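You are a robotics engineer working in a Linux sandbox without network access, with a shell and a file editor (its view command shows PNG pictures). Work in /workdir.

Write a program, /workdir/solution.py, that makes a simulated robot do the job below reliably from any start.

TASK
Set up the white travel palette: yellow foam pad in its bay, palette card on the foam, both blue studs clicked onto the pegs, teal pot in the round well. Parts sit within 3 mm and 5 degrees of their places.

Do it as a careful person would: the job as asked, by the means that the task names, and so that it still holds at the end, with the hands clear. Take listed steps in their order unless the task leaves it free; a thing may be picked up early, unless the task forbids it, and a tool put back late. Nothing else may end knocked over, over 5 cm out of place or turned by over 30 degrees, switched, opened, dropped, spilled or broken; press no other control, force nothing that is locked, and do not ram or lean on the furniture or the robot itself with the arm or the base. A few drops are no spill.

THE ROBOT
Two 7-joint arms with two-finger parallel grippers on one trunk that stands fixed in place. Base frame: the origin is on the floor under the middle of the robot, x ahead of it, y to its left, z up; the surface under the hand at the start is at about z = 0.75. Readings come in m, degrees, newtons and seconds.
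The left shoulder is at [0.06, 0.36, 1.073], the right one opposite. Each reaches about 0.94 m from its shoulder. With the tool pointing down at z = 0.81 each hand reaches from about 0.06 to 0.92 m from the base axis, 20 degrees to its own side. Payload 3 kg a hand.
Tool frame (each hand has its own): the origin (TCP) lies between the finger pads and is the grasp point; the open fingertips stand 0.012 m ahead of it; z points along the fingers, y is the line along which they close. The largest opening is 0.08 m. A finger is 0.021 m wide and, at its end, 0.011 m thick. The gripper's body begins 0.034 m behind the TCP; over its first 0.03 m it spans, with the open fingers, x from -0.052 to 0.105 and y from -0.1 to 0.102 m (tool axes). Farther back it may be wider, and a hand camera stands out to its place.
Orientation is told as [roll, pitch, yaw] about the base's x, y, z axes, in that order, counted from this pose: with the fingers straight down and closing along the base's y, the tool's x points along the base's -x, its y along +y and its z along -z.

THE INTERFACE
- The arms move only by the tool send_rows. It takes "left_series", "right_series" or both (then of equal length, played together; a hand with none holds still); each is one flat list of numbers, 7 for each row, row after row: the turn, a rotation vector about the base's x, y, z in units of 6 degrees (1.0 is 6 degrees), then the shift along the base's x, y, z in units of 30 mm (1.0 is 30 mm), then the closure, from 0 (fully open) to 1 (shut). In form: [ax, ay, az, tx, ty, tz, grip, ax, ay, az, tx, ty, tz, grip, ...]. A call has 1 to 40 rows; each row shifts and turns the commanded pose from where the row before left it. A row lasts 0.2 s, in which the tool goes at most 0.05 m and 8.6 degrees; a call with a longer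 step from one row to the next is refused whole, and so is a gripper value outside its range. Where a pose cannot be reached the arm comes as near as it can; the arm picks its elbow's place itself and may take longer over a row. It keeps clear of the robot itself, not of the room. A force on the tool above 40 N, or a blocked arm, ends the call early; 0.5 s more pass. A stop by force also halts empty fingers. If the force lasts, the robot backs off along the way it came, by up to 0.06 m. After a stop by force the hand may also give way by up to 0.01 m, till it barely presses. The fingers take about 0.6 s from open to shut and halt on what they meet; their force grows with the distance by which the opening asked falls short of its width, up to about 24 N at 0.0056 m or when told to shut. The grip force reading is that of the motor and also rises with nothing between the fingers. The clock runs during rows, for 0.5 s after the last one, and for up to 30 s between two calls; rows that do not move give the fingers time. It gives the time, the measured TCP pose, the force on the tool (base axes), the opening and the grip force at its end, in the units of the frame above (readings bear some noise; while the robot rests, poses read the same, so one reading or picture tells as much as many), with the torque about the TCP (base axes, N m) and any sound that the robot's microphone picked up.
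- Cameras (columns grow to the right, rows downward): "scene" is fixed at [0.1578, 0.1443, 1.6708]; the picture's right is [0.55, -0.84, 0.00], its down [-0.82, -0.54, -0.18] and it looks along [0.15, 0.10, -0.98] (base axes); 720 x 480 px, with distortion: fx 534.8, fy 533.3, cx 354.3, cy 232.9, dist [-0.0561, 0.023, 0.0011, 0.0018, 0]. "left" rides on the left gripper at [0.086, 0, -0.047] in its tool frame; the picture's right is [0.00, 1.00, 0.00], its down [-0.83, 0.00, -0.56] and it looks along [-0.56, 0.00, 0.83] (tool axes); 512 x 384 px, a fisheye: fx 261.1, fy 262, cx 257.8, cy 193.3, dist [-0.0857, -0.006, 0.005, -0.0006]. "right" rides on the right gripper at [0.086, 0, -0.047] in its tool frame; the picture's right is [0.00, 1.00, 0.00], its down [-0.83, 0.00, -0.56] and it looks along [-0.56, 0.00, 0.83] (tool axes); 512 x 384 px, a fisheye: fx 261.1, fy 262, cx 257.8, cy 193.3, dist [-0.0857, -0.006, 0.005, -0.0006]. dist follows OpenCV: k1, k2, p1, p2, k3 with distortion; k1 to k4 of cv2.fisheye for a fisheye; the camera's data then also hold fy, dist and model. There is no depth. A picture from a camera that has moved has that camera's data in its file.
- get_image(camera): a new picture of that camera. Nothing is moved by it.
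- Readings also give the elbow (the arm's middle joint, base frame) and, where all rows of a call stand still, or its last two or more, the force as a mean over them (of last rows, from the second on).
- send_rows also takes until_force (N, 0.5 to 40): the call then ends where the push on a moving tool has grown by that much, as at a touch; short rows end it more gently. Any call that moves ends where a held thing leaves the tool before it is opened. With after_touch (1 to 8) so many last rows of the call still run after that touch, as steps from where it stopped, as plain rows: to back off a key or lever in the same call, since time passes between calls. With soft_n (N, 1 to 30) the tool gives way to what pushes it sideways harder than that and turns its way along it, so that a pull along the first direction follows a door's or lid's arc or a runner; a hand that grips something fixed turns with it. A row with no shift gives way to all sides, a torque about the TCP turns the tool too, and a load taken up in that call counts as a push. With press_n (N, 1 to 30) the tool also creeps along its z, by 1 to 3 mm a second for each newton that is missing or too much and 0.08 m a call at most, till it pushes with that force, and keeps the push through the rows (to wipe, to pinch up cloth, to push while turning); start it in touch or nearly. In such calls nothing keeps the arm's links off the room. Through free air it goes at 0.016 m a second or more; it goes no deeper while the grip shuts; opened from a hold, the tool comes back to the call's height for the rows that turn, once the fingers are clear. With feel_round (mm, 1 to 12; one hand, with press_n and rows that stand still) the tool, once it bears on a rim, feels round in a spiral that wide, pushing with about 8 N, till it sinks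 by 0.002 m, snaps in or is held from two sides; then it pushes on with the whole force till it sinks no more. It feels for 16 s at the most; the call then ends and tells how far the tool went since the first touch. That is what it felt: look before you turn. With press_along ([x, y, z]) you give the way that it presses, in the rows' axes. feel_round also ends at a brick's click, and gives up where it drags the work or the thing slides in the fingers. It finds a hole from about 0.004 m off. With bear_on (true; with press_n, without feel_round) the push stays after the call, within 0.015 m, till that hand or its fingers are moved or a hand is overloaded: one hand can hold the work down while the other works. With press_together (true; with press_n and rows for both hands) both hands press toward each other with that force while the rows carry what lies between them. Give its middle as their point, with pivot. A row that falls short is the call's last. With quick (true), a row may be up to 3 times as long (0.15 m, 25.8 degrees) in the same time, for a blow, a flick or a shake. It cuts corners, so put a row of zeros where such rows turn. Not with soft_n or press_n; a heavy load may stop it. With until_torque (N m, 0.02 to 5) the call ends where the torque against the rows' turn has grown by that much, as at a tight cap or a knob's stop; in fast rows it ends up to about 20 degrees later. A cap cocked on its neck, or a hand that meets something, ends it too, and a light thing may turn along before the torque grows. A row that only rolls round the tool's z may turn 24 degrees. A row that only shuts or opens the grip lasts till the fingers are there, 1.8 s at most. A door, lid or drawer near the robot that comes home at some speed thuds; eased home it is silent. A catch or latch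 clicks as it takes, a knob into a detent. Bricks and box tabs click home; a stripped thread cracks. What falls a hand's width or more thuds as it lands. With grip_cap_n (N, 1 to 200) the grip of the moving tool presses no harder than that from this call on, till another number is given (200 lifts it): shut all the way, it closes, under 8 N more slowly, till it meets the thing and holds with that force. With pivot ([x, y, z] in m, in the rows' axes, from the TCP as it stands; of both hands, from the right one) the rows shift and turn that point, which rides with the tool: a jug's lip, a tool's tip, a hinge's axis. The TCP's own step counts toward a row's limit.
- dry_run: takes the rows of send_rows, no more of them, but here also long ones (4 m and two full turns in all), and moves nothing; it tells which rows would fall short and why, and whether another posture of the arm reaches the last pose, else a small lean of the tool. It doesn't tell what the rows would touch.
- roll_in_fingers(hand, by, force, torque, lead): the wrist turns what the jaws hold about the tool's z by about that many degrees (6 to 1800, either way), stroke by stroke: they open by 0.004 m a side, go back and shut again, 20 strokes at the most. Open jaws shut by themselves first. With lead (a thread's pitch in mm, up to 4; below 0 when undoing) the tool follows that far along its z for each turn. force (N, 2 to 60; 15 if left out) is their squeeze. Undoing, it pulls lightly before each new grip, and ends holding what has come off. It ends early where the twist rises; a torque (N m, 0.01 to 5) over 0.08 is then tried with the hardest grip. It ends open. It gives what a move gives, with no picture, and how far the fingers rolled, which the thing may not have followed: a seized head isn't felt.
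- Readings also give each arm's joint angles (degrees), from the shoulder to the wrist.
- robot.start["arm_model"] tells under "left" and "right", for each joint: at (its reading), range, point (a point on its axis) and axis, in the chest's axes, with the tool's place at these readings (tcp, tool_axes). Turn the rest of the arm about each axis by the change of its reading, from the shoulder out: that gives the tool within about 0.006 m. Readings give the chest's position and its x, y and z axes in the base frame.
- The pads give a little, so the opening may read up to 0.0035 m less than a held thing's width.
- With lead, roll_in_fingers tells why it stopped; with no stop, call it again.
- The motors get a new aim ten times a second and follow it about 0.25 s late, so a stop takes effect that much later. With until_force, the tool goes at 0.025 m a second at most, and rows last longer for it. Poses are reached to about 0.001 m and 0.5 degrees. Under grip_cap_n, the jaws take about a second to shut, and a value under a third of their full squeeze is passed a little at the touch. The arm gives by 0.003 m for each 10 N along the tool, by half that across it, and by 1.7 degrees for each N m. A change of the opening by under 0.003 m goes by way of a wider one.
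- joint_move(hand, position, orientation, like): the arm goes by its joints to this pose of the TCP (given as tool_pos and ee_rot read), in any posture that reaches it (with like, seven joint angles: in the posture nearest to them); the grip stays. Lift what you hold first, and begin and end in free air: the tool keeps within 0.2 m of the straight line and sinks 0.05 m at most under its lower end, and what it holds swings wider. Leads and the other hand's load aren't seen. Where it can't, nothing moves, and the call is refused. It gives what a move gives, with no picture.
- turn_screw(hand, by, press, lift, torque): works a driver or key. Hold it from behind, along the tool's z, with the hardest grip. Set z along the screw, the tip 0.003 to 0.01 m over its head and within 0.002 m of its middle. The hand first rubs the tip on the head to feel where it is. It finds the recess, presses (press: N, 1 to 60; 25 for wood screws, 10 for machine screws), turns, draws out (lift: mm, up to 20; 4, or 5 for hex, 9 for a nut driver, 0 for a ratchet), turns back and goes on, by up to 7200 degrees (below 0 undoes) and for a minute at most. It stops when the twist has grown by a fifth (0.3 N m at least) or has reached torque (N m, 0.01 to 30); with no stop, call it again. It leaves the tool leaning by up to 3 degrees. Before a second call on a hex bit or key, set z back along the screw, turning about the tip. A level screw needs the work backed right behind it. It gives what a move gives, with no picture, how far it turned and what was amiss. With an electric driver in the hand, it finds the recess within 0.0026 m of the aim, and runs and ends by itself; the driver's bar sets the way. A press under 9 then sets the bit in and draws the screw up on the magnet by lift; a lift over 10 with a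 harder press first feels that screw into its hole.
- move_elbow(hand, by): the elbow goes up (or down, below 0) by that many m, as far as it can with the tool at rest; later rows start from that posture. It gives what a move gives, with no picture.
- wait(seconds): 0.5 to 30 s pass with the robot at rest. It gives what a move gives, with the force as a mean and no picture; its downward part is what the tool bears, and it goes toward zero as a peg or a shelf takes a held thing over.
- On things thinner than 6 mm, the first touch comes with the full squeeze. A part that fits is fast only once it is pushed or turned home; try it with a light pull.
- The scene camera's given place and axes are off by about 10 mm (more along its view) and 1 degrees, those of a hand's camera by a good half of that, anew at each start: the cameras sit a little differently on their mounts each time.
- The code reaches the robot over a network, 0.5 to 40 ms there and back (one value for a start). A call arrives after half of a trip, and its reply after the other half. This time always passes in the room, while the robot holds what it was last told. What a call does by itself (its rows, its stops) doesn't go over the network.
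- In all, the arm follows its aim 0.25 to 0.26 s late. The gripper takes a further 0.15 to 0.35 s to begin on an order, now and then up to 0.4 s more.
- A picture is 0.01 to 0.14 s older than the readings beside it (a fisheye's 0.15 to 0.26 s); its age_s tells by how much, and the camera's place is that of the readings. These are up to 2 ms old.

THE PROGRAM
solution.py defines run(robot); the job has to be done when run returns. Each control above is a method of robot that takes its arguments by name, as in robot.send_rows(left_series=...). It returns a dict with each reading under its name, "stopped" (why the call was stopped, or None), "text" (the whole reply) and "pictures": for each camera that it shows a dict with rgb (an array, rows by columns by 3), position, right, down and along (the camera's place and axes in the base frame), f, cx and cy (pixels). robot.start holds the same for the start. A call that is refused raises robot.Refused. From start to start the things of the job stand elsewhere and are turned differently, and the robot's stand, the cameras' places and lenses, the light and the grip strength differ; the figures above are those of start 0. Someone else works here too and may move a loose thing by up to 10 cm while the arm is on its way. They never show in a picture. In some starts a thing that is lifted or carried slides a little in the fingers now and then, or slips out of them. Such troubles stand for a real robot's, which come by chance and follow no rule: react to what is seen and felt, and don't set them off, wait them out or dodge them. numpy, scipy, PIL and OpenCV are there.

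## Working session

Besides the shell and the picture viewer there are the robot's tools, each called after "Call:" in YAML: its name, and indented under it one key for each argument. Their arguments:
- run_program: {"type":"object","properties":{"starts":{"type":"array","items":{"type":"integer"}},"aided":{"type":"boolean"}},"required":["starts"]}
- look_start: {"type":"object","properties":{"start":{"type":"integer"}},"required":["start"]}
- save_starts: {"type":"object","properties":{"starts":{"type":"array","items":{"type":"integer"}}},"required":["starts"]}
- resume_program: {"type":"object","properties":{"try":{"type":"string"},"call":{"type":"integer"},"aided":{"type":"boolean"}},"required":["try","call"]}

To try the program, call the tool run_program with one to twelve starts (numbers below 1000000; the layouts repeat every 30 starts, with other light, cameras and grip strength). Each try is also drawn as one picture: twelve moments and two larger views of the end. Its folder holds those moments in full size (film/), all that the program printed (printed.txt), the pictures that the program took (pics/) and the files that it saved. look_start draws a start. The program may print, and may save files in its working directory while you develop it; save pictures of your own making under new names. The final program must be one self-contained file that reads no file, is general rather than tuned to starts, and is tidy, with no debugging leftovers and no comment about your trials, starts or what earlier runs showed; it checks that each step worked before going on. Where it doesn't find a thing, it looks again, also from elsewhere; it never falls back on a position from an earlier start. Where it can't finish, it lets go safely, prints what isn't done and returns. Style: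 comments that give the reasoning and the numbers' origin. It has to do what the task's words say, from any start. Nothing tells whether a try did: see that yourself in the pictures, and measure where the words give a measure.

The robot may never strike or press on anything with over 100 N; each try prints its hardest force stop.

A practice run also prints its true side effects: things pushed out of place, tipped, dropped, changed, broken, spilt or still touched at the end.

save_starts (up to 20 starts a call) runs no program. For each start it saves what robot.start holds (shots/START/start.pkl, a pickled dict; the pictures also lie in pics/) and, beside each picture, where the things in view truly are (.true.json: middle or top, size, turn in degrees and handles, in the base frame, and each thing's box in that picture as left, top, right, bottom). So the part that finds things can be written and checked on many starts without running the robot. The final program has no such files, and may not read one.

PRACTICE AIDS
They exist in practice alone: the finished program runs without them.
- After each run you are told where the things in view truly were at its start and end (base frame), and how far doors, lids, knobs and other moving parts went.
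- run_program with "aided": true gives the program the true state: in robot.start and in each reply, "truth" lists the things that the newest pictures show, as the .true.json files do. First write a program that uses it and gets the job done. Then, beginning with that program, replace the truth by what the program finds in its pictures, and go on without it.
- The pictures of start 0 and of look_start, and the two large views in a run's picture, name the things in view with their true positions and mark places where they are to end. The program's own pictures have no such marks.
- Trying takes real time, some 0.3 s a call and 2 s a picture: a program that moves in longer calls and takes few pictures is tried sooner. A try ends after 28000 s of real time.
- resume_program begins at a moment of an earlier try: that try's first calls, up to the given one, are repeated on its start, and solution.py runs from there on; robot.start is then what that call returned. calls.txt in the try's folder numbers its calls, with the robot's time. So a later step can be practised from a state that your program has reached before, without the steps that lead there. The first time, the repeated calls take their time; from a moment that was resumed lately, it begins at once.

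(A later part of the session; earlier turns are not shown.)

```bash
cd /workdir; mkdir -p dev; cat > dev/survey.py <<'E'
import json,pickle,numpy as np
from PIL import Image, ImageDraw
for s in range(40):
    T={}
    seen={}
    for c in ['scene','left','right']:
        for t in json.load(open(f'shots/{s}/pics/000_{c}.true.json'))['things']:
            T[(t['name'],tuple(t['centre']))]=t
    d=pickle.load(open(f'shots/{s}/start.pkl','rb'))
    print('==',s,'L',d['left_tool_pos'],'R',d['right_tool_pos'],'cam',d['pictures']['scene']['position'],d['pictures']['scene']['rgb'].shape, d['pictures']['left']['rgb'].shape)
    if s>=32: continue
    for k,t in T.items():
        if any(w in t['name'] for w in ['palette','pad','pot','stud']):
            print('   ',t['name'][:16].ljust(16),t['centre'],t['size'],t['yaw'],t['tilt'],t['foot_top_z'])
for g in range(5):
    M=Image.new('RGB',(720*3,480*2))
    for i in range(6):
        s=g*6+i
        d=pickle.load(open(f'shots/{s}/start.pkl','rb'))
        im=Image.fromarray(d['pictures']['scene']['rgb']); ImageDraw.Draw(im).text((5,5),str(s),fill=(255,0,0))
        M.paste(im,((i%3)*720,(i//3)*480))
    M.save(f'dev/m{g}.png')
E
python3 dev/survey.py
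```

```text
== 0 L [0.4624, 0.4867, 1.0671] R [0.4812, 0.0632, 1.0412] cam [0.1578 0.1443 1.6708] (480, 720, 3) (384, 512, 3)
    travel palette   [0.34, 0.152, 0.761] [0.204, 0.074, 0.023] 95.0 0 [0.75, 0.773]
    yellow foam pad  [0.295, 0.429, 0.761] [0.115, 0.055, 0.006] -175.0 18 [0.75, 0.772]
    palette card     [0.428, 0.476, 0.75] [0.114, 0.054, 0.001] 0.0 0 [0.75, 0.751]
    teal water pot   [0.47, 0.171, 0.766] [0.032, 0.032, 0.03] -63.0 6 [0.749, 0.783]
    blue press stud  [0.444, 0.341, 0.757] [0.024, 0.024, 0.014] 100.0 0 [0.75, 0.764]
    blue press stud  [0.425, 0.083, 0.757] [0.024, 0.024, 0.014] 59.0 0 [0.75, 0.764]
    pad rest         [0.35, 0.37, 0.757] [0.08, 0.124, 0.014] -89.0 0 [0.75, 0.764]
    palette lid      [0.6, 0.365, 0.756] [0.308, 0.212, 0.012] -89.0 0 [0.75, 0.762]
== 1 L [0.5148, 0.4273, 1.0047] R [0.6467, -0.0697, 1.068] cam [0.5387 0.4279 1.6676] (480, 720, 3) (384, 512, 3)
    travel palette   [0.691, 0.206, 0.761] [0.204, 0.074, 0.023] 76.0 0 [0.75, 0.773]
    yellow foam pad  [0.816, 0.412, 0.761] [0.115, 0.055, 0.006] -19.0 16 [0.75, 0.772]
    palette card     [0.889, 0.341, 0.761] [0.114, 0.054, 0.001] 101.0 17 [0.75, 0.773]
    teal water pot   [0.81, 0.231, 0.765] [0.032, 0.032, 0.03] -5.0 0 [0.75, 0.78]
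    blue press stud  [0.663, 0.04, 0.757] [0.024, 0.024, 0.014] 144.0 0 [0.75, 0.764]
    blue press stud  [0.621, 0.36, 0.757] [0.024, 0.024, 0.014] 145.0 0 [0.75, 0.764]
    pad rest         [0.7, 0.442, 0.757] [0.08, 0.124, 0.014] -90.0 0 [0.75, 0.764]
== 2 L [0.4615, 0.4921, 1.0133] R [0.6406, -0.0097, 1.0734] cam [0.8425 0.2554 1.6438] (480, 720, 3) (384, 512, 3)
    travel palette   [0.598, 0.113, 0.761] [0.204, 0.074, 0.023] -108.0 0 [0.75, 0.773]
    yellow foam pad  [0.686, 0.392, 0.767] [0.115, 0.055, 0.006] -45.0 0 [0.764, 0.77]
    palette card     [0.74, 0.293, 0.75] [0.114, 0.054, 0.001] 88.0 0 [0.75, 0.751]
    teal water pot   [0.652, -0.04, 0.765] [0.032, 0.032, 0.03] -63.0 0 [0.75, 0.78]
    blue press stud  [0.637, 0.425, 0.757] [0.024, 0.024, 0.014] 3.0 0 [0.75, 0.764]
    blue press stud  [0.706, 0.015, 0.757] [0.024, 0.024, 0.014] -67.0 0 [0.75, 0.764]
    pad rest         [0.65, 0.342, 0.757] [0.08, 0.124, 0.014] -90.0 0 [0.75, 0.764]
== 3 L [0.4837, 0.323, 1.0362] R [0.4817, -0.0592, 1.0101] cam [0.7856 0.3308 1.629 ] (480, 720, 3) (384, 512, 3)
    travel palette   [0.65, 0.108, 0.761] [0.204, 0.074, 0.023] -85.0 0 [0.75, 0.773]
    yellow foam pad  [0.872, 0.176, 0.764] [0.115, 0.055, 0.006] -79.0 7 [0.757, 0.77]
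    palette card     [0.846, 0.202, 0.758] [0.114, 0.054, 0.001] -151.0 7 [0.75, 0.766]
    teal water pot   [0.786, 0.031, 0.765] [0.032, 0.032, 0.03] 33.0 0 [0.75, 0.78]
    blue press stud  [0.807, 0.304, 0.757] [0.024, 0.024, 0.014] 50.0 0 [0.75, 0.764]
    blue press stud  [0.743, 0.187, 0.757] [0.024, 0.024, 0.014] 2.0 0 [0.75, 0.764]
    pad rest         [0.7, 0.342, 0.757] [0.08, 0.124, 0.014] -90.0 0 [0.75, 0.764]
== 4 L [0.4319, 0.5108, 1.0242] R [0.6314, -0.0458, 1.0509] cam [0.1158 0.1834 1.7037] (480, 720, 3) (384, 512, 3)
    travel palette   [0.363, 0.104, 0.761] [0.204, 0.074, 0.023] -82.0 0 [0.75, 0.773]
    yellow foam pad  [0.441, 0.434, 0.761] [0.115, 0.055, 0.006] 42.0 7 [0.75, 0.772]
    palette card     [0.484, 0.215, 0.75] [0.114, 0.054, 0.001] 81.0 0 [0.75, 0.751]
    teal water pot   [0.472, 0.102, 0.765] [0.032, 0.032, 0.03] 9.0 0 [0.75, 0.78]
    blue press stud  [0.373, 0.258, 0.757] [0.024, 0.024, 0.014] -54.0 0 [0.75, 0.764]
    blue press stud  [0.387, -0.054, 0.757] [0.024, 0.024, 0.014] 170.0 0 [0.75, 0.764]
    pad rest         [0.406, 0.348, 0.757] [0.08, 0.124, 0.014] -94.0 0 [0.75, 0.764]
== 5 L [0.4267, 0.3677, 1.0056] R [0.6602, -0.0334, 1.0048] cam [0.7999 0.3729 1.652 ] (480, 720, 3) (384, 512, 3)
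    travel palette   [0.62, 0.176, 0.761] [0.204, 0.074, 0.023] -90.0 0 [0.75, 0.773]
    yellow foam pad  [0.597, 0.431, 0.753] [0.115, 0.055, 0.006] -174.0 0 [0.75, 0.756]
    palette card     [0.787, 0.368, 0.757] [0.114, 0.054, 0.001] -112.0 7 [0.75, 0.764]
    teal water pot   [0.679, -0.068, 0.765] [0.032, 0.032, 0.03] -32.0 0 [0.75, 0.78]
    blue press stud  [0.727, 0.249, 0.757] [0.024, 0.024, 0.014] 44.0 0 [0.75, 0.764]
    blue press stud  [0.77, 0.15, 0.757] [0.024, 0.024, 0.014] 169.0 0 [0.75, 0.764]
    pad rest         [0.65, 0.342, 0.757] [0.08, 0.124, 0.014] -90.0 0 [0.75, 0.764]
== 6 L [0.4237, 0.4435, 1.0541] R [0.6687, -0.0326, 0.999] cam [0.6338 0.4984 1.6199] (480, 720, 3) (384, 512, 3)
    travel palette   [0.629, 0.164, 0.761] [0.204, 0.074, 0.023] -88.0 0 [0.75, 0.773]
    yellow foam pad  [0.768, 0.196, 0.754] [0.115, 0.055, 0.006] 152.0 0 [0.751, 0.757]
    palette card     [0.758, 0.207, 0.75] [0.114, 0.054, 0.001] -72.0 0 [0.75, 0.751]
    teal water pot   [0.759, 0.035, 0.765] [0.032, 0.032, 0.03] 127.0 0 [0.75, 0.78]
    blue press stud  [0.588, 0.387, 0.757] [0.024, 0.024, 0.014] -173.0 0 [0.75, 0.764]
    blue press stud  [0.626, 0.317, 0.757] [0.024, 0.024, 0.014] 100.0 0 [0.75, 0.764]
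    pad rest         [0.7, 0.392, 0.757] [0.08, 0.124, 0.014] -90.0 0 [0.75, 0.764]
== 7 L [0.4463, 0.3474, 1.0892] R [0.5372, -0.0942, 1.0093] cam [0.8686 0.1488 1.6725] (480, 720, 3) (384, 512, 3)
    travel palette   [0.697, 0.094, 0.761] [0.204, 0.074, 0.023] -98.0 0 [0.75, 0.773]
    yellow foam pad  [0.767, 0.313, 0.767] [0.115, 0.055, 0.006] -176.0 1 [0.764, 0.771]
    palette card     [0.799, 0.393, 0.758] [0.114, 0.054, 0.001] -69.0 15 [0.75, 0.766]
    teal water pot   [0.785, 0.119, 0.765] [0.032, 0.032, 0.03] 112.0 0 [0.75, 0.78]
    blue press stud  [0.691, 0.24, 0.757] [0.024, 0.024, 0.014] 98.0 0 [0.75, 0.764]
    blue press stud  [0.831, 0.012, 0.757] [0.024, 0.024, 0.014] -137.0 0 [0.75, 0.764]
    pad rest         [0.715, 0.347, 0.757] [0.08, 0.124, 0.014] -89.0 0 [0.75, 0.764]
== 8 L [0.4903, 0.3304, 1.0167] R [0.633, -0.053, 1.0715] cam [0.5049 0.1009 1.7103] (480, 720, 3) (384, 512, 3)
    travel palette   [0.623, 0.167, 0.761] [0.204, 0.074, 0.023] -88.0 0 [0.75, 0.773]
    yellow foam pad  [0.811, 0.372, 0.761] [0.115, 0.055, 0.006] -85.0 16 [0.75, 0.772]
    palette card     [0.736, 0.142, 0.75] [0.114, 0.054, 0.001] -119.0 0 [0.75, 0.751]
    teal water pot   [0.578, -0.03, 0.765] [0.032, 0.032, 0.03] -168.0 0 [0.75, 0.78]
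    blue press stud  [0.54, 0.241, 0.757] [0.024, 0.024, 0.014] -32.0 0 [0.75, 0.764]
    blue press stud  [0.745, 0.264, 0.757] [0.024, 0.024, 0.014] 160.0 0 [0.75, 0.764]
    pad rest         [0.65, 0.342, 0.757] [0.08, 0.124, 0.014] -90.0 0 [0.75, 0.764]
== 9 L [0.4605, 0.4114, 1.0519] R [0.6716, -0.0219, 1.0677] cam [0.8816 0.2589 1.6468] (480, 720, 3) (384, 512, 3)
    travel palette   [0.602, 0.209, 0.761] [0.204, 0.074, 0.023] -82.0 0 [0.75, 0.773]
    yellow foam pad  [0.703, 0.486, 0.767] [0.115, 0.055, 0.006] 112.0 1 [0.763, 0.771]
    palette card     [0.761, 0.422, 0.763] [0.114, 0.054, 0.001] -168.0 1 [0.761, 0.765]
    teal water pot   [0.73, 0.182, 0.765] [0.032, 0.032, 0.03] 46.0 0 [0.75, 0.78]
    blue press stud  [0.738, 0.311, 0.757] [0.024, 0.024, 0.014] -12.0 0 [0.75, 0.764]
    blue press stud  [0.657, 0.348, 0.757] [0.024, 0.024, 0.014] 22.0 0 [0.75, 0.764]
    pad rest         [0.655, 0.451, 0.757] [0.08, 0.124, 0.014] -95.0 0 [0.75, 0.764]
== 10 L [0.4134, 0.3228, 1.0083] R [0.6808, -0.0788, 1.0055] cam [0.8399 0.0539 1.65  ] (480, 720, 3) (384, 512, 3)
    travel palette   [0.595, 0.19, 0.761] [0.204, 0.074, 0.023] -91.0 0 [0.75, 0.773]
    yellow foam pad  [0.826, 0.327, 0.765] [0.115, 0.055, 0.006] -164.0 11 [0.75, 0.779]
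    palette card     [0.808, 0.219, 0.759] [0.114, 0.054, 0.001] 173.0 8 [0.75, 0.768]
    teal water pot   [0.684, 0.133, 0.765] [0.032, 0.032, 0.03] 122.0 0 [0.75, 0.78]
    blue press stud  [0.743, 0.118, 0.757] [0.024, 0.024, 0.014] -159.0 0 [0.75, 0.764]
    blue press stud  [0.58, 0.462, 0.757] [0.024, 0.024, 0.014] -74.0 0 [0.75, 0.764]
    pad rest         [0.65, 0.392, 0.757] [0.08, 0.124, 0.014] -90.0 0 [0.75, 0.764]
== 11 L [0.4567, 0.3045, 1.0213] R [0.6215, -0.1343, 1.0777] cam [0.7701 0.247  1.6746] (480, 720, 3) (384, 512, 3)
    travel palette   [0.585, 0.099, 0.761] [0.204, 0.074, 0.023] -87.0 0 [0.75, 0.773]
    yellow foam pad  [0.702, 0.302, 0.767] [0.115, 0.055, 0.006] -71.0 13 [0.75, 0.784]
    palette card     [0.816, 0.165, 0.762] [0.114, 0.054, 0.001] -13.0 11 [0.75, 0.773]
    teal water pot   [0.685, 0.101, 0.765] [0.032, 0.032, 0.03] -176.0 0 [0.75, 0.78]
    blue press stud  [0.702, 0.198, 0.757] [0.024, 0.024, 0.014] -144.0 0 [0.75, 0.764]
    blue press stud  [0.769, 0.355, 0.757] [0.024, 0.024, 0.014] -96.0 0 [0.75, 0.764]
    pad rest         [0.643, 0.325, 0.757] [0.08, 0.124, 0.014] -115.0 0 [0.75, 0.764]
== 12 L [0.39, 0.383, 1.0305] R [0.407, -0.0519, 1.0763] cam [0.5486 0.1509 1.7138] (480, 720, 3) (384, 512, 3)
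    travel palette   [0.641, 0.167, 0.761] [0.204, 0.074, 0.023] 82.0 0 [0.75, 0.773]
    yellow foam pad  [0.819, 0.229, 0.76] [0.115, 0.055, 0.006] 85.0 11 [0.75, 0.77]
    palette card     [0.841, 0.285, 0.761] [0.114, 0.054, 0.001] -177.0 11 [0.75, 0.773]
    teal water pot   [0.775, 0.049, 0.765] [0.032, 0.032, 0.03] 75.0 0 [0.75, 0.78]
    blue press stud  [0.673, 0.305, 0.757] [0.024, 0.024, 0.014] 113.0 0 [0.75, 0.764]
    blue press stud  [0.779, 0.134, 0.757] [0.024, 0.024, 0.014] 179.0 0 [0.75, 0.764]
    pad rest         [0.7, 0.392, 0.757] [0.08, 0.124, 0.014] -90.0 0 [0.75, 0.764]
== 13 L [0.5515, 0.3627, 1.0856] R [0.5163, -0.0715, 1.0667] cam [0.8265 0.2085 1.6645] (480, 720, 3) (384, 512, 3)
    travel palette   [0.656, 0.145, 0.761] [0.204, 0.074, 0.023] -90.0 0 [0.75, 0.773]
    yellow foam pad  [0.776, 0.279, 0.761] [0.115, 0.055, 0.006] -107.0 17 [0.75, 0.772]
    palette card     [0.841, 0.141, 0.759] [0.114, 0.054, 0.001] 2.0 20 [0.75, 0.769]
    teal water pot   [0.601, 0.31, 0.765] [0.032, 0.032, 0.03] -155.0 0 [0.75, 0.78]
    blue press stud  [0.572, 0.062, 0.757] [0.024, 0.024, 0.014] 124.0 0 [0.75, 0.764]
    blue press stud  [0.731, -0.024, 0.757] [0.024, 0.024, 0.014] 63.0 0 [0.75, 0.764]
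    pad rest         [0.7, 0.342, 0.757] [0.08, 0.124, 0.014] -90.0 0 [0.75, 0.764]
== 14 L [0.3912, 0.3925, 1.06] R [0.6304, -0.0157, 1.0761] cam [0.8592 0.2723 1.6563] (480, 720, 3) (384, 512, 3)
    travel palette   [0.64, 0.186, 0.761] [0.204, 0.074, 0.023] -95.0 0 [0.75, 0.773]
    yellow foam pad  [0.805, 0.362, 0.761] [0.115, 0.055, 0.006] 169.0 8 [0.75, 0.773]
    palette card     [0.733, 0.486, 0.758] [0.114, 0.054, 0.001] 46.0 8 [0.75, 0.766]
    teal water pot   [0.78, 0.271, 0.765] [0.032, 0.032, 0.03] -128.0 0 [0.75, 0.78]
    blue press stud  [0.558, 0.38, 0.757] [0.024, 0.024, 0.014] -26.0 0 [0.75, 0.764]
    blue press stud  [0.778, 0.188, 0.757] [0.024, 0.024, 0.014] 105.0 0 [0.75, 0.764]
    pad rest         [0.663, 0.394, 0.757] [0.08, 0.124, 0.014] -85.0 0 [0.75, 0.764]
== 15 L [0.4651, 0.4715, 0.9915] R [0.5909, -0.087, 1.002] cam [ 0.5575 -0.0865  1.6316] (480, 720, 3) (384, 512, 3)
    travel palette   [0.642, 0.182, 0.761] [0.204, 0.074, 0.023] 93.0 0 [0.75, 0.773]
    yellow foam pad  [0.76, 0.35, 0.768] [0.115, 0.055, 0.006] 94.0 0 [0.765, 0.771]
    palette card     [0.761, 0.369, 0.764] [0.114, 0.054, 0.001] 59.0 0 [0.764, 0.765]
    teal water pot   [0.754, 0.154, 0.765] [0.032, 0.032, 0.03] -95.0 0 [0.75, 0.78]
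    blue press stud  [0.788, 0.24, 0.757] [0.024, 0.024, 0.014] -8.0 0 [0.75, 0.764]
    blue press stud  [0.738, 0.023, 0.757] [0.024, 0.024, 0.014] -135.0 0 [0.75, 0.764]
    pad rest         [0.7, 0.392, 0.757] [0.08, 0.124, 0.014] -90.0 0 [0.75, 0.764]
== 16 L [0.509, 0.4438, 1.0775] R [0.542, -0.0652, 1.0521] cam [0.512  0.0395 1.6825] (480, 720, 3) (384, 512, 3)
    travel palette   [0.642, 0.147, 0.761] [0.204, 0.074, 0.023] -90.0 0 [0.75, 0.773]
    yellow foam pad  [0.718, 0.336, 0.767] [0.115, 0.055, 0.006] -14.0 18 [0.752, 0.782]
    palette card     [0.833, 0.365, 0.758] [0.114, 0.054, 0.001] -93.0 13 [0.75, 0.767]
    teal water pot   [0.776, 0.23, 0.765] [0.032, 0.032, 0.03] -139.0 0 [0.75, 0.78]
    blue press stud  [0.623, 0.38, 0.757] [0.024, 0.024, 0.014] -136.0 0 [0.75, 0.764]
    blue press stud  [0.732, 0.059, 0.757] [0.024, 0.024, 0.014] -120.0 0 [0.75, 0.764]
    pad rest         [0.723, 0.367, 0.757] [0.08, 0.124, 0.014] -92.0 0 [0.75, 0.764]
== 17 L [0.4431, 0.4029, 1.0204] R [0.6163, -0.0972, 0.993] cam [0.2194 0.0056 1.7223] (480, 720, 3) (384, 512, 3)
    travel palette   [0.372, 0.079, 0.761] [0.204, 0.074, 0.023] -83.0 0 [0.75, 0.773]
    yellow foam pad  [0.407, 0.289, 0.761] [0.115, 0.055, 0.006] 152.0 10 [0.75, 0.772]
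    palette card     [0.567, 0.263, 0.762] [0.114, 0.054, 0.001] -37.0 7 [0.754, 0.769]
    teal water pot   [0.476, 0.11, 0.765] [0.032, 0.032, 0.03] 134.0 0 [0.75, 0.78]
    blue press stud  [0.289, 0.133, 0.757] [0.024, 0.024, 0.014] 60.0 0 [0.75, 0.764]
    blue press stud  [0.416, -0.06, 0.757] [0.024, 0.024, 0.014] 61.0 0 [0.75, 0.764]
    pad rest         [0.406, 0.365, 0.757] [0.08, 0.124, 0.014] -100.0 0 [0.75, 0.764]
== 18 L [0.3904, 0.3542, 1.0902] R [0.5819, -0.1062, 1.0846] cam [0.5965 0.3185 1.6939] (480, 720, 3) (384, 512, 3)
    travel palette   [0.662, 0.054, 0.761] [0.204, 0.074, 0.023] 75.0 0 [0.75, 0.773]
    yellow foam pad  [0.804, 0.359, 0.766] [0.115, 0.055, 0.006] 57.0 1 [0.762, 0.77]
    palette card     [0.66, 0.365, 0.764] [0.114, 0.054, 0.001] -177.0 15 [0.75, 0.778]
    teal water pot   [0.781, 0.01, 0.765] [0.032, 0.032, 0.03] -120.0 0 [0.75, 0.78]
    blue press stud  [0.67, 0.205, 0.757] [0.024, 0.024, 0.014] 175.0 0 [0.75, 0.764]
    blue press stud  [0.768, 0.158, 0.757] [0.024, 0.024, 0.014] -170.0 0 [0.75, 0.764]
== 19 L [0.4528, 0.4029, 1.05] R [0.4824, -0.0533, 1.0129] cam [ 0.6456 -0.0513  1.6507] (480, 720, 3) (384, 512, 3)
    travel palette   [0.448, 0.149, 0.761] [0.204, 0.074, 0.023] -87.0 0 [0.75, 0.773]
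    yellow foam pad  [0.684, 0.174, 0.763] [0.115, 0.055, 0.006] -161.0 10 [0.75, 0.776]
    palette card     [0.581, 0.427, 0.75] [0.114, 0.054, 0.001] -54.0 0 [0.75, 0.751]
    teal water pot   [0.584, 0.027, 0.765] [0.032, 0.032, 0.03] 147.0 0 [0.75, 0.78]
    blue press stud  [0.577, -0.029, 0.757] [0.024, 0.024, 0.014] -119.0 0 [0.75, 0.764]
    blue press stud  [0.532, 0.11, 0.757] [0.024, 0.024, 0.014] 122.0 0 [0.75, 0.764]
    pad rest         [0.5, 0.342, 0.757] [0.08, 0.124, 0.014] -90.0 0 [0.75, 0.764]
== 20 L [0.4382, 0.5094, 1.0346] R [0.5165, -0.0213, 1.0501] cam [0.7553 0.0155 1.6193] (480, 720, 3) (384, 512, 3)
    travel palette   [0.59, 0.219, 0.761] [0.204, 0.074, 0.023] -81.0 0 [0.75, 0.773]
    yellow foam pad  [0.72, 0.288, 0.753] [0.115, 0.055, 0.006] 2.0 0 [0.75, 0.756]
    palette card     [0.61, 0.455, 0.764] [0.114, 0.054, 0.001] 107.0 0 [0.764, 0.765]
    teal water pot   [0.58, 0.033, 0.765] [0.032, 0.032, 0.03] -133.0 0 [0.75, 0.78]
    blue press stud  [0.706, 0.141, 0.757] [0.024, 0.024, 0.014] -91.0 0 [0.75, 0.764]
    blue press stud  [0.744, 0.363, 0.757] [0.024, 0.024, 0.014] -66.0 0 [0.75, 0.764]
    pad rest         [0.636, 0.414, 0.757] [0.08, 0.124, 0.014] -98.0 0 [0.75, 0.764]
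== 21 L [0.5418, 0.4393, 1.0462] R [0.5947, -0.014, 1.043] cam [0.9008 0.2377 1.6232] (480, 720, 3) (384, 512, 3)
    travel palette   [0.655, 0.117, 0.761] [0.204, 0.074, 0.023] -95.0 0 [0.75, 0.773]
    yellow foam pad  [0.642, 0.298, 0.766] [0.115, 0.055, 0.006] 157.0 16 [0.75, 0.782]
    palette card     [0.795, 0.375, 0.757] [0.114, 0.054, 0.001] -176.0 7 [0.75, 0.765]
    teal water pot   [0.745, 0.036, 0.765] [0.032, 0.032, 0.03] 53.0 0 [0.75, 0.78]
    blue press stud  [0.776, 0.232, 0.757] [0.024, 0.024, 0.014] 81.0 0 [0.75, 0.764]
    blue press stud  [0.749, 0.157, 0.757] [0.024, 0.024, 0.014] -151.0 0 [0.75, 0.764]
    pad rest         [0.65, 0.342, 0.757] [0.08, 0.124, 0.014] -90.0 0 [0.75, 0.764]
== 22 L [0.4493, 0.4016, 1.0432] R [0.6427, -0.0642, 1.0453] cam [0.4727 0.1289 1.6719] (480, 720, 3) (384, 512, 3)
    travel palette   [0.631, 0.12, 0.761] [0.204, 0.074, 0.023] -79.0 0 [0.75, 0.773]
    yellow foam pad  [0.69, 0.315, 0.761] [0.115, 0.055, 0.006] -26.0 18 [0.75, 0.772]
    palette card     [0.734, 0.388, 0.762] [0.114, 0.054, 0.001] -84.0 17 [0.75, 0.775]
    teal water pot   [0.77, 0.135, 0.765] [0.032, 0.032, 0.03] -101.0 0 [0.75, 0.78]
    blue press stud  [0.772, 0.213, 0.757] [0.024, 0.024, 0.014] 150.0 0 [0.75, 0.764]
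    blue press stud  [0.793, 0.055, 0.757] [0.024, 0.024, 0.014] -25.0 0 [0.75, 0.764]
    pad rest         [0.658, 0.399, 0.757] [0.08, 0.124, 0.014] -83.0 0 [0.75, 0.764]
== 23 L [0.3662, 0.4557, 1.0786] R [0.6216, -0.0082, 1.035] cam [0.2937 0.0886 1.6482] (480, 720, 3) (384, 512, 3)
    travel palette   [0.481, 0.283, 0.761] [0.204, 0.074, 0.023] -92.0 0 [0.75, 0.773]
    yellow foam pad  [0.701, 0.488, 0.763] [0.115, 0.055, 0.006] 152.0 9 [0.75, 0.777]
    palette card     [0.692, 0.324, 0.758] [0.114, 0.054, 0.001] -74.0 11 [0.75, 0.767]
    teal water pot   [0.496, 0.073, 0.765] [0.032, 0.032, 0.03] 161.0 0 [0.75, 0.78]
    blue press stud  [0.627, 0.199, 0.757] [0.024, 0.024, 0.014] 83.0 0 [0.75, 0.764]
    blue press stud  [0.516, 0.548, 0.757] [0.024, 0.024, 0.014] 169.0 0 [0.75, 0.764]
    pad rest         [0.55, 0.442, 0.757] [0.08, 0.124, 0.014] -90.0 0 [0.75, 0.764]
== 24 L [0.503, 0.4317, 1.0308] R [0.522, -0.0299, 1.0333] cam [0.4814 0.4462 1.6095] (480, 720, 3) (384, 512, 3)
    travel palette   [0.641, 0.19, 0.761] [0.204, 0.074, 0.023] 91.0 0 [0.75, 0.773]
    yellow foam pad  [0.841, 0.311, 0.762] [0.115, 0.055, 0.006] -70.0 12 [0.75, 0.774]
    palette card     [0.854, 0.332, 0.761] [0.114, 0.054, 0.001] -70.0 12 [0.752, 0.771]
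    teal water pot   [0.734, 0.234, 0.765] [0.032, 0.032, 0.03] 4.0 0 [0.75, 0.78]
    blue press stud  [0.8, 0.13, 0.757] [0.024, 0.024, 0.014] -123.0 0 [0.75, 0.764]
    blue press stud  [0.796, 0.198, 0.757] [0.024, 0.024, 0.014] 23.0 0 [0.75, 0.764]
    pad rest         [0.7, 0.392, 0.757] [0.08, 0.124, 0.014] -90.0 0 [0.75, 0.764]
== 25 L [0.4151, 0.5283, 1.0524] R [0.5423, 0.0154, 1.0419] cam [0.793  0.3348 1.6596] (480, 720, 3) (384, 512, 3)
    travel palette   [0.578, 0.23, 0.761] [0.204, 0.074, 0.023] -88.0 0 [0.75, 0.773]
    yellow foam pad  [0.764, 0.462, 0.766] [0.115, 0.055, 0.006] -130.0 1 [0.761, 0.77]
    palette card     [0.694, 0.282, 0.759] [0.114, 0.054, 0.001] 173.0 9 [0.75, 0.768]
    teal water pot   [0.738, 0.159, 0.765] [0.032, 0.032, 0.03] -27.0 0 [0.75, 0.78]
    blue press stud  [0.554, 0.435, 0.757] [0.024, 0.024, 0.014] 102.0 0 [0.75, 0.764]
    pad rest         [0.652, 0.407, 0.757] [0.08, 0.124, 0.014] -91.0 0 [0.75, 0.764]
== 26 L [0.4268, 0.3788, 1.0431] R [0.6409, -0.0719, 1.0748] cam [1.0673 0.3699 1.9524] (480, 720, 3) (384, 512, 3)
    travel palette   [0.634, 0.202, 0.761] [0.204, 0.074, 0.023] -92.0 0 [0.75, 0.773]
    yellow foam pad  [0.637, 0.434, 0.766] [0.115, 0.055, 0.006] -125.0 29 [0.75, 0.782]
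    palette card     [0.847, 0.22, 0.758] [0.114, 0.054, 0.001] -7.0 8 [0.75, 0.766]
    teal water pot   [0.705, 0.013, 0.765] [0.032, 0.032, 0.03] 3.0 0 [0.75, 0.78]
    blue press stud  [0.748, 0.26, 0.757] [0.024, 0.024, 0.014] 15.0 0 [0.75, 0.764]
    blue press stud  [0.821, 0.357, 0.757] [0.024, 0.024, 0.014] -158.0 0 [0.75, 0.764]
    pad rest         [0.7, 0.392, 0.757] [0.08, 0.124, 0.014] -90.0 0 [0.75, 0.764]
== 27 L [0.4323, 0.3149, 0.994] R [0.5698, -0.0208, 1.0007] cam [0.9235 0.2965 1.979 ] (480, 720, 3) (384, 512, 3)
    travel palette   [0.526, 0.174, 0.761] [0.204, 0.074, 0.023] -91.0 0 [0.75, 0.773]
    yellow foam pad  [0.524, 0.442, 0.764] [0.115, 0.055, 0.006] 168.0 16 [0.75, 0.778]
    palette card     [0.693, 0.277, 0.758] [0.114, 0.054, 0.001] 49.0 8 [0.75, 0.767]
    teal water pot   [0.651, 0.043, 0.765] [0.032, 0.032, 0.03] 7.0 0 [0.75, 0.78]
    blue press stud  [0.56, 0.028, 0.757] [0.024, 0.024, 0.014] -133.0 0 [0.75, 0.764]
    blue press stud  [0.524, 0.312, 0.757] [0.024, 0.024, 0.014] -166.0 0 [0.75, 0.764]
    pad rest         [0.55, 0.392, 0.757] [0.08, 0.124, 0.014] -90.0 0 [0.75, 0.764]
== 28 L [0.3799, 0.4654, 1.0603] R [0.656, 0.0267, 1.0219] cam [0.4194 0.1604 1.6898] (480, 720, 3) (384, 512, 3)
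    travel palette   [0.503, 0.252, 0.761] [0.204, 0.074, 0.023] 86.0 0 [0.75, 0.773]
    yellow foam pad  [0.706, 0.44, 0.766] [0.115, 0.055, 0.006] -47.0 1 [0.761, 0.77]
    palette card     [0.497, 0.544, 0.75] [0.114, 0.054, 0.001] -112.0 0 [0.75, 0.751]
    teal water pot   [0.588, 0.236, 0.765] [0.032, 0.032, 0.03] 80.0 0 [0.75, 0.78]
    blue press stud  [0.611, 0.395, 0.757] [0.024, 0.024, 0.014] 22.0 0 [0.75, 0.764]
    blue press stud  [0.645, 0.28, 0.757] [0.024, 0.024, 0.014] -70.0 0 [0.75, 0.764]
    pad rest         [0.597, 0.509, 0.757] [0.08, 0.124, 0.014] -99.0 0 [0.75, 0.764]
== 29 L [0.4405, 0.5072, 1.0373] R [0.4844, 0.0261, 1.0497] cam [0.6919 0.319  1.6712] (480, 720, 3) (384, 512, 3)
    travel palette   [0.349, 0.303, 0.761] [0.204, 0.074, 0.023] 77.0 0 [0.75, 0.773]
    yellow foam pad  [0.397, 0.637, 0.762] [0.115, 0.055, 0.006] 167.0 9 [0.75, 0.775]
    palette card     [0.535, 0.43, 0.759] [0.114, 0.054, 0.001] 16.0 8 [0.75, 0.769]
    teal water pot   [0.455, 0.296, 0.765] [0.032, 0.032, 0.03] -4.0 0 [0.75, 0.78]
    blue press stud  [0.382, 0.442, 0.757] [0.024, 0.024, 0.014] -97.0 0 [0.75, 0.764]
    pad rest         [0.4, 0.542, 0.757] [0.08, 0.124, 0.014] -90.0 0 [0.75, 0.764]
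    palette lid      [0.657, 0.518, 0.756] [0.308, 0.212, 0.012] -87.0 0 [0.75, 0.762]
== 30 L [0.4052, 0.4592, 1.094] R [0.4825, 0.0514, 1.0882] cam [0.1727 0.1429 1.6735] (480, 720, 3) (384, 512, 3)
    travel palette   [0.34, 0.151, 0.761] [0.204, 0.074, 0.023] 95.0 0 [0.75, 0.773]
    yellow foam pad  [0.295, 0.429, 0.761] [0.115, 0.055, 0.006] -175.0 18 [0.75, 0.772]
    palette card     [0.428, 0.476, 0.75] [0.114, 0.054, 0.001] 0.0 0 [0.75, 0.751]
    teal water pot   [0.47, 0.171, 0.766] [0.032, 0.032, 0.03] -63.0 6 [0.749, 0.783]
    blue press stud  [0.444, 0.341, 0.757] [0.024, 0.024, 0.014] 100.0 0 [0.75, 0.764]
    blue press stud  [0.425, 0.083, 0.757] [0.024, 0.024, 0.014] 59.0 0 [0.75, 0.764]
    pad rest         [0.35, 0.37, 0.757] [0.08, 0.124, 0.014] -89.0 0 [0.75, 0.764]
    palette lid      [0.6, 0.365, 0.756] [0.308, 0.212, 0.012] -89.0 0 [0.75, 0.762]
== 31 L [0.5282, 0.4281, 1.0099] R [0.6792, -0.0752, 0.9914] cam [0.8501 0.0863 1.6873] (480, 720, 3) (384, 512, 3)
    travel palette   [0.691, 0.206, 0.761] [0.204, 0.074, 0.023] 76.0 0 [0.75, 0.773]
    yellow foam pad  [0.816, 0.411, 0.761] [0.115, 0.055, 0.006] -19.0 16 [0.75, 0.772]
    palette card     [0.889, 0.341, 0.761] [0.114, 0.054, 0.001] 101.0 17 [0.75, 0.773]
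    teal water pot   [0.811, 0.231, 0.765] [0.032, 0.032, 0.03] -5.0 0 [0.75, 0.78]
    blue press stud  [0.663, 0.04, 0.757] [0.024, 0.024, 0.014] 144.0 0 [0.75, 0.764]
    blue press stud  [0.621, 0.36, 0.757] [0.024, 0.024, 0.014] 145.0 0 [0.75, 0.764]
    pad rest         [0.7, 0.442, 0.757] [0.08, 0.124, 0.014] -90.0 0 [0.75, 0.764]
== 32 L [0.4929, 0.4498, 1.0639] R [0.5626, -0.0171, 1.0177] cam [0.7683 0.2887 2.0075] (480, 720, 3) (384, 512, 3)
== 33 L [0.4401, 0.3077, 1.0386] R [0.4083, -0.0427, 1.0938] cam [0.9184 0.109  1.6708] (480, 720, 3) (384, 512, 3)
== 34 L [0.4082, 0.3741, 1.0723] R [0.5912, 0.0097, 1.0337] cam [0.4826 0.2324 1.6888] (480, 720, 3) (384, 512, 3)
== 35 L [0.5088, 0.4366, 1.0767] R [0.5923, -0.0561, 0.9964] cam [0.7789 0.0697 1.6716] (480, 720, 3) (384, 512, 3)
== 36 L [0.4797, 0.4332, 1.0137] R [0.5646, 0.0134, 1.05] cam [0.7929 0.399  1.6359] (480, 720, 3) (384, 512, 3)
== 37 L [0.4167, 0.3819, 1.0567] R [0.5133, -0.0322, 1.0773] cam [0.4704 0.0929 1.6892] (480, 720, 3) (384, 512, 3)
== 38 L [0.4526, 0.4419, 1.0734] R [0.5631, -0.1011, 0.9947] cam [0.4943 0.2914 1.7194] (480, 720, 3) (384, 512, 3)
== 39 L [0.4415, 0.4748, 1.0056] R [0.5594, 0.0219, 1.0159] cam [0.5094 0.4532 1.6581] (480, 720, 3) (384, 512, 3)
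```

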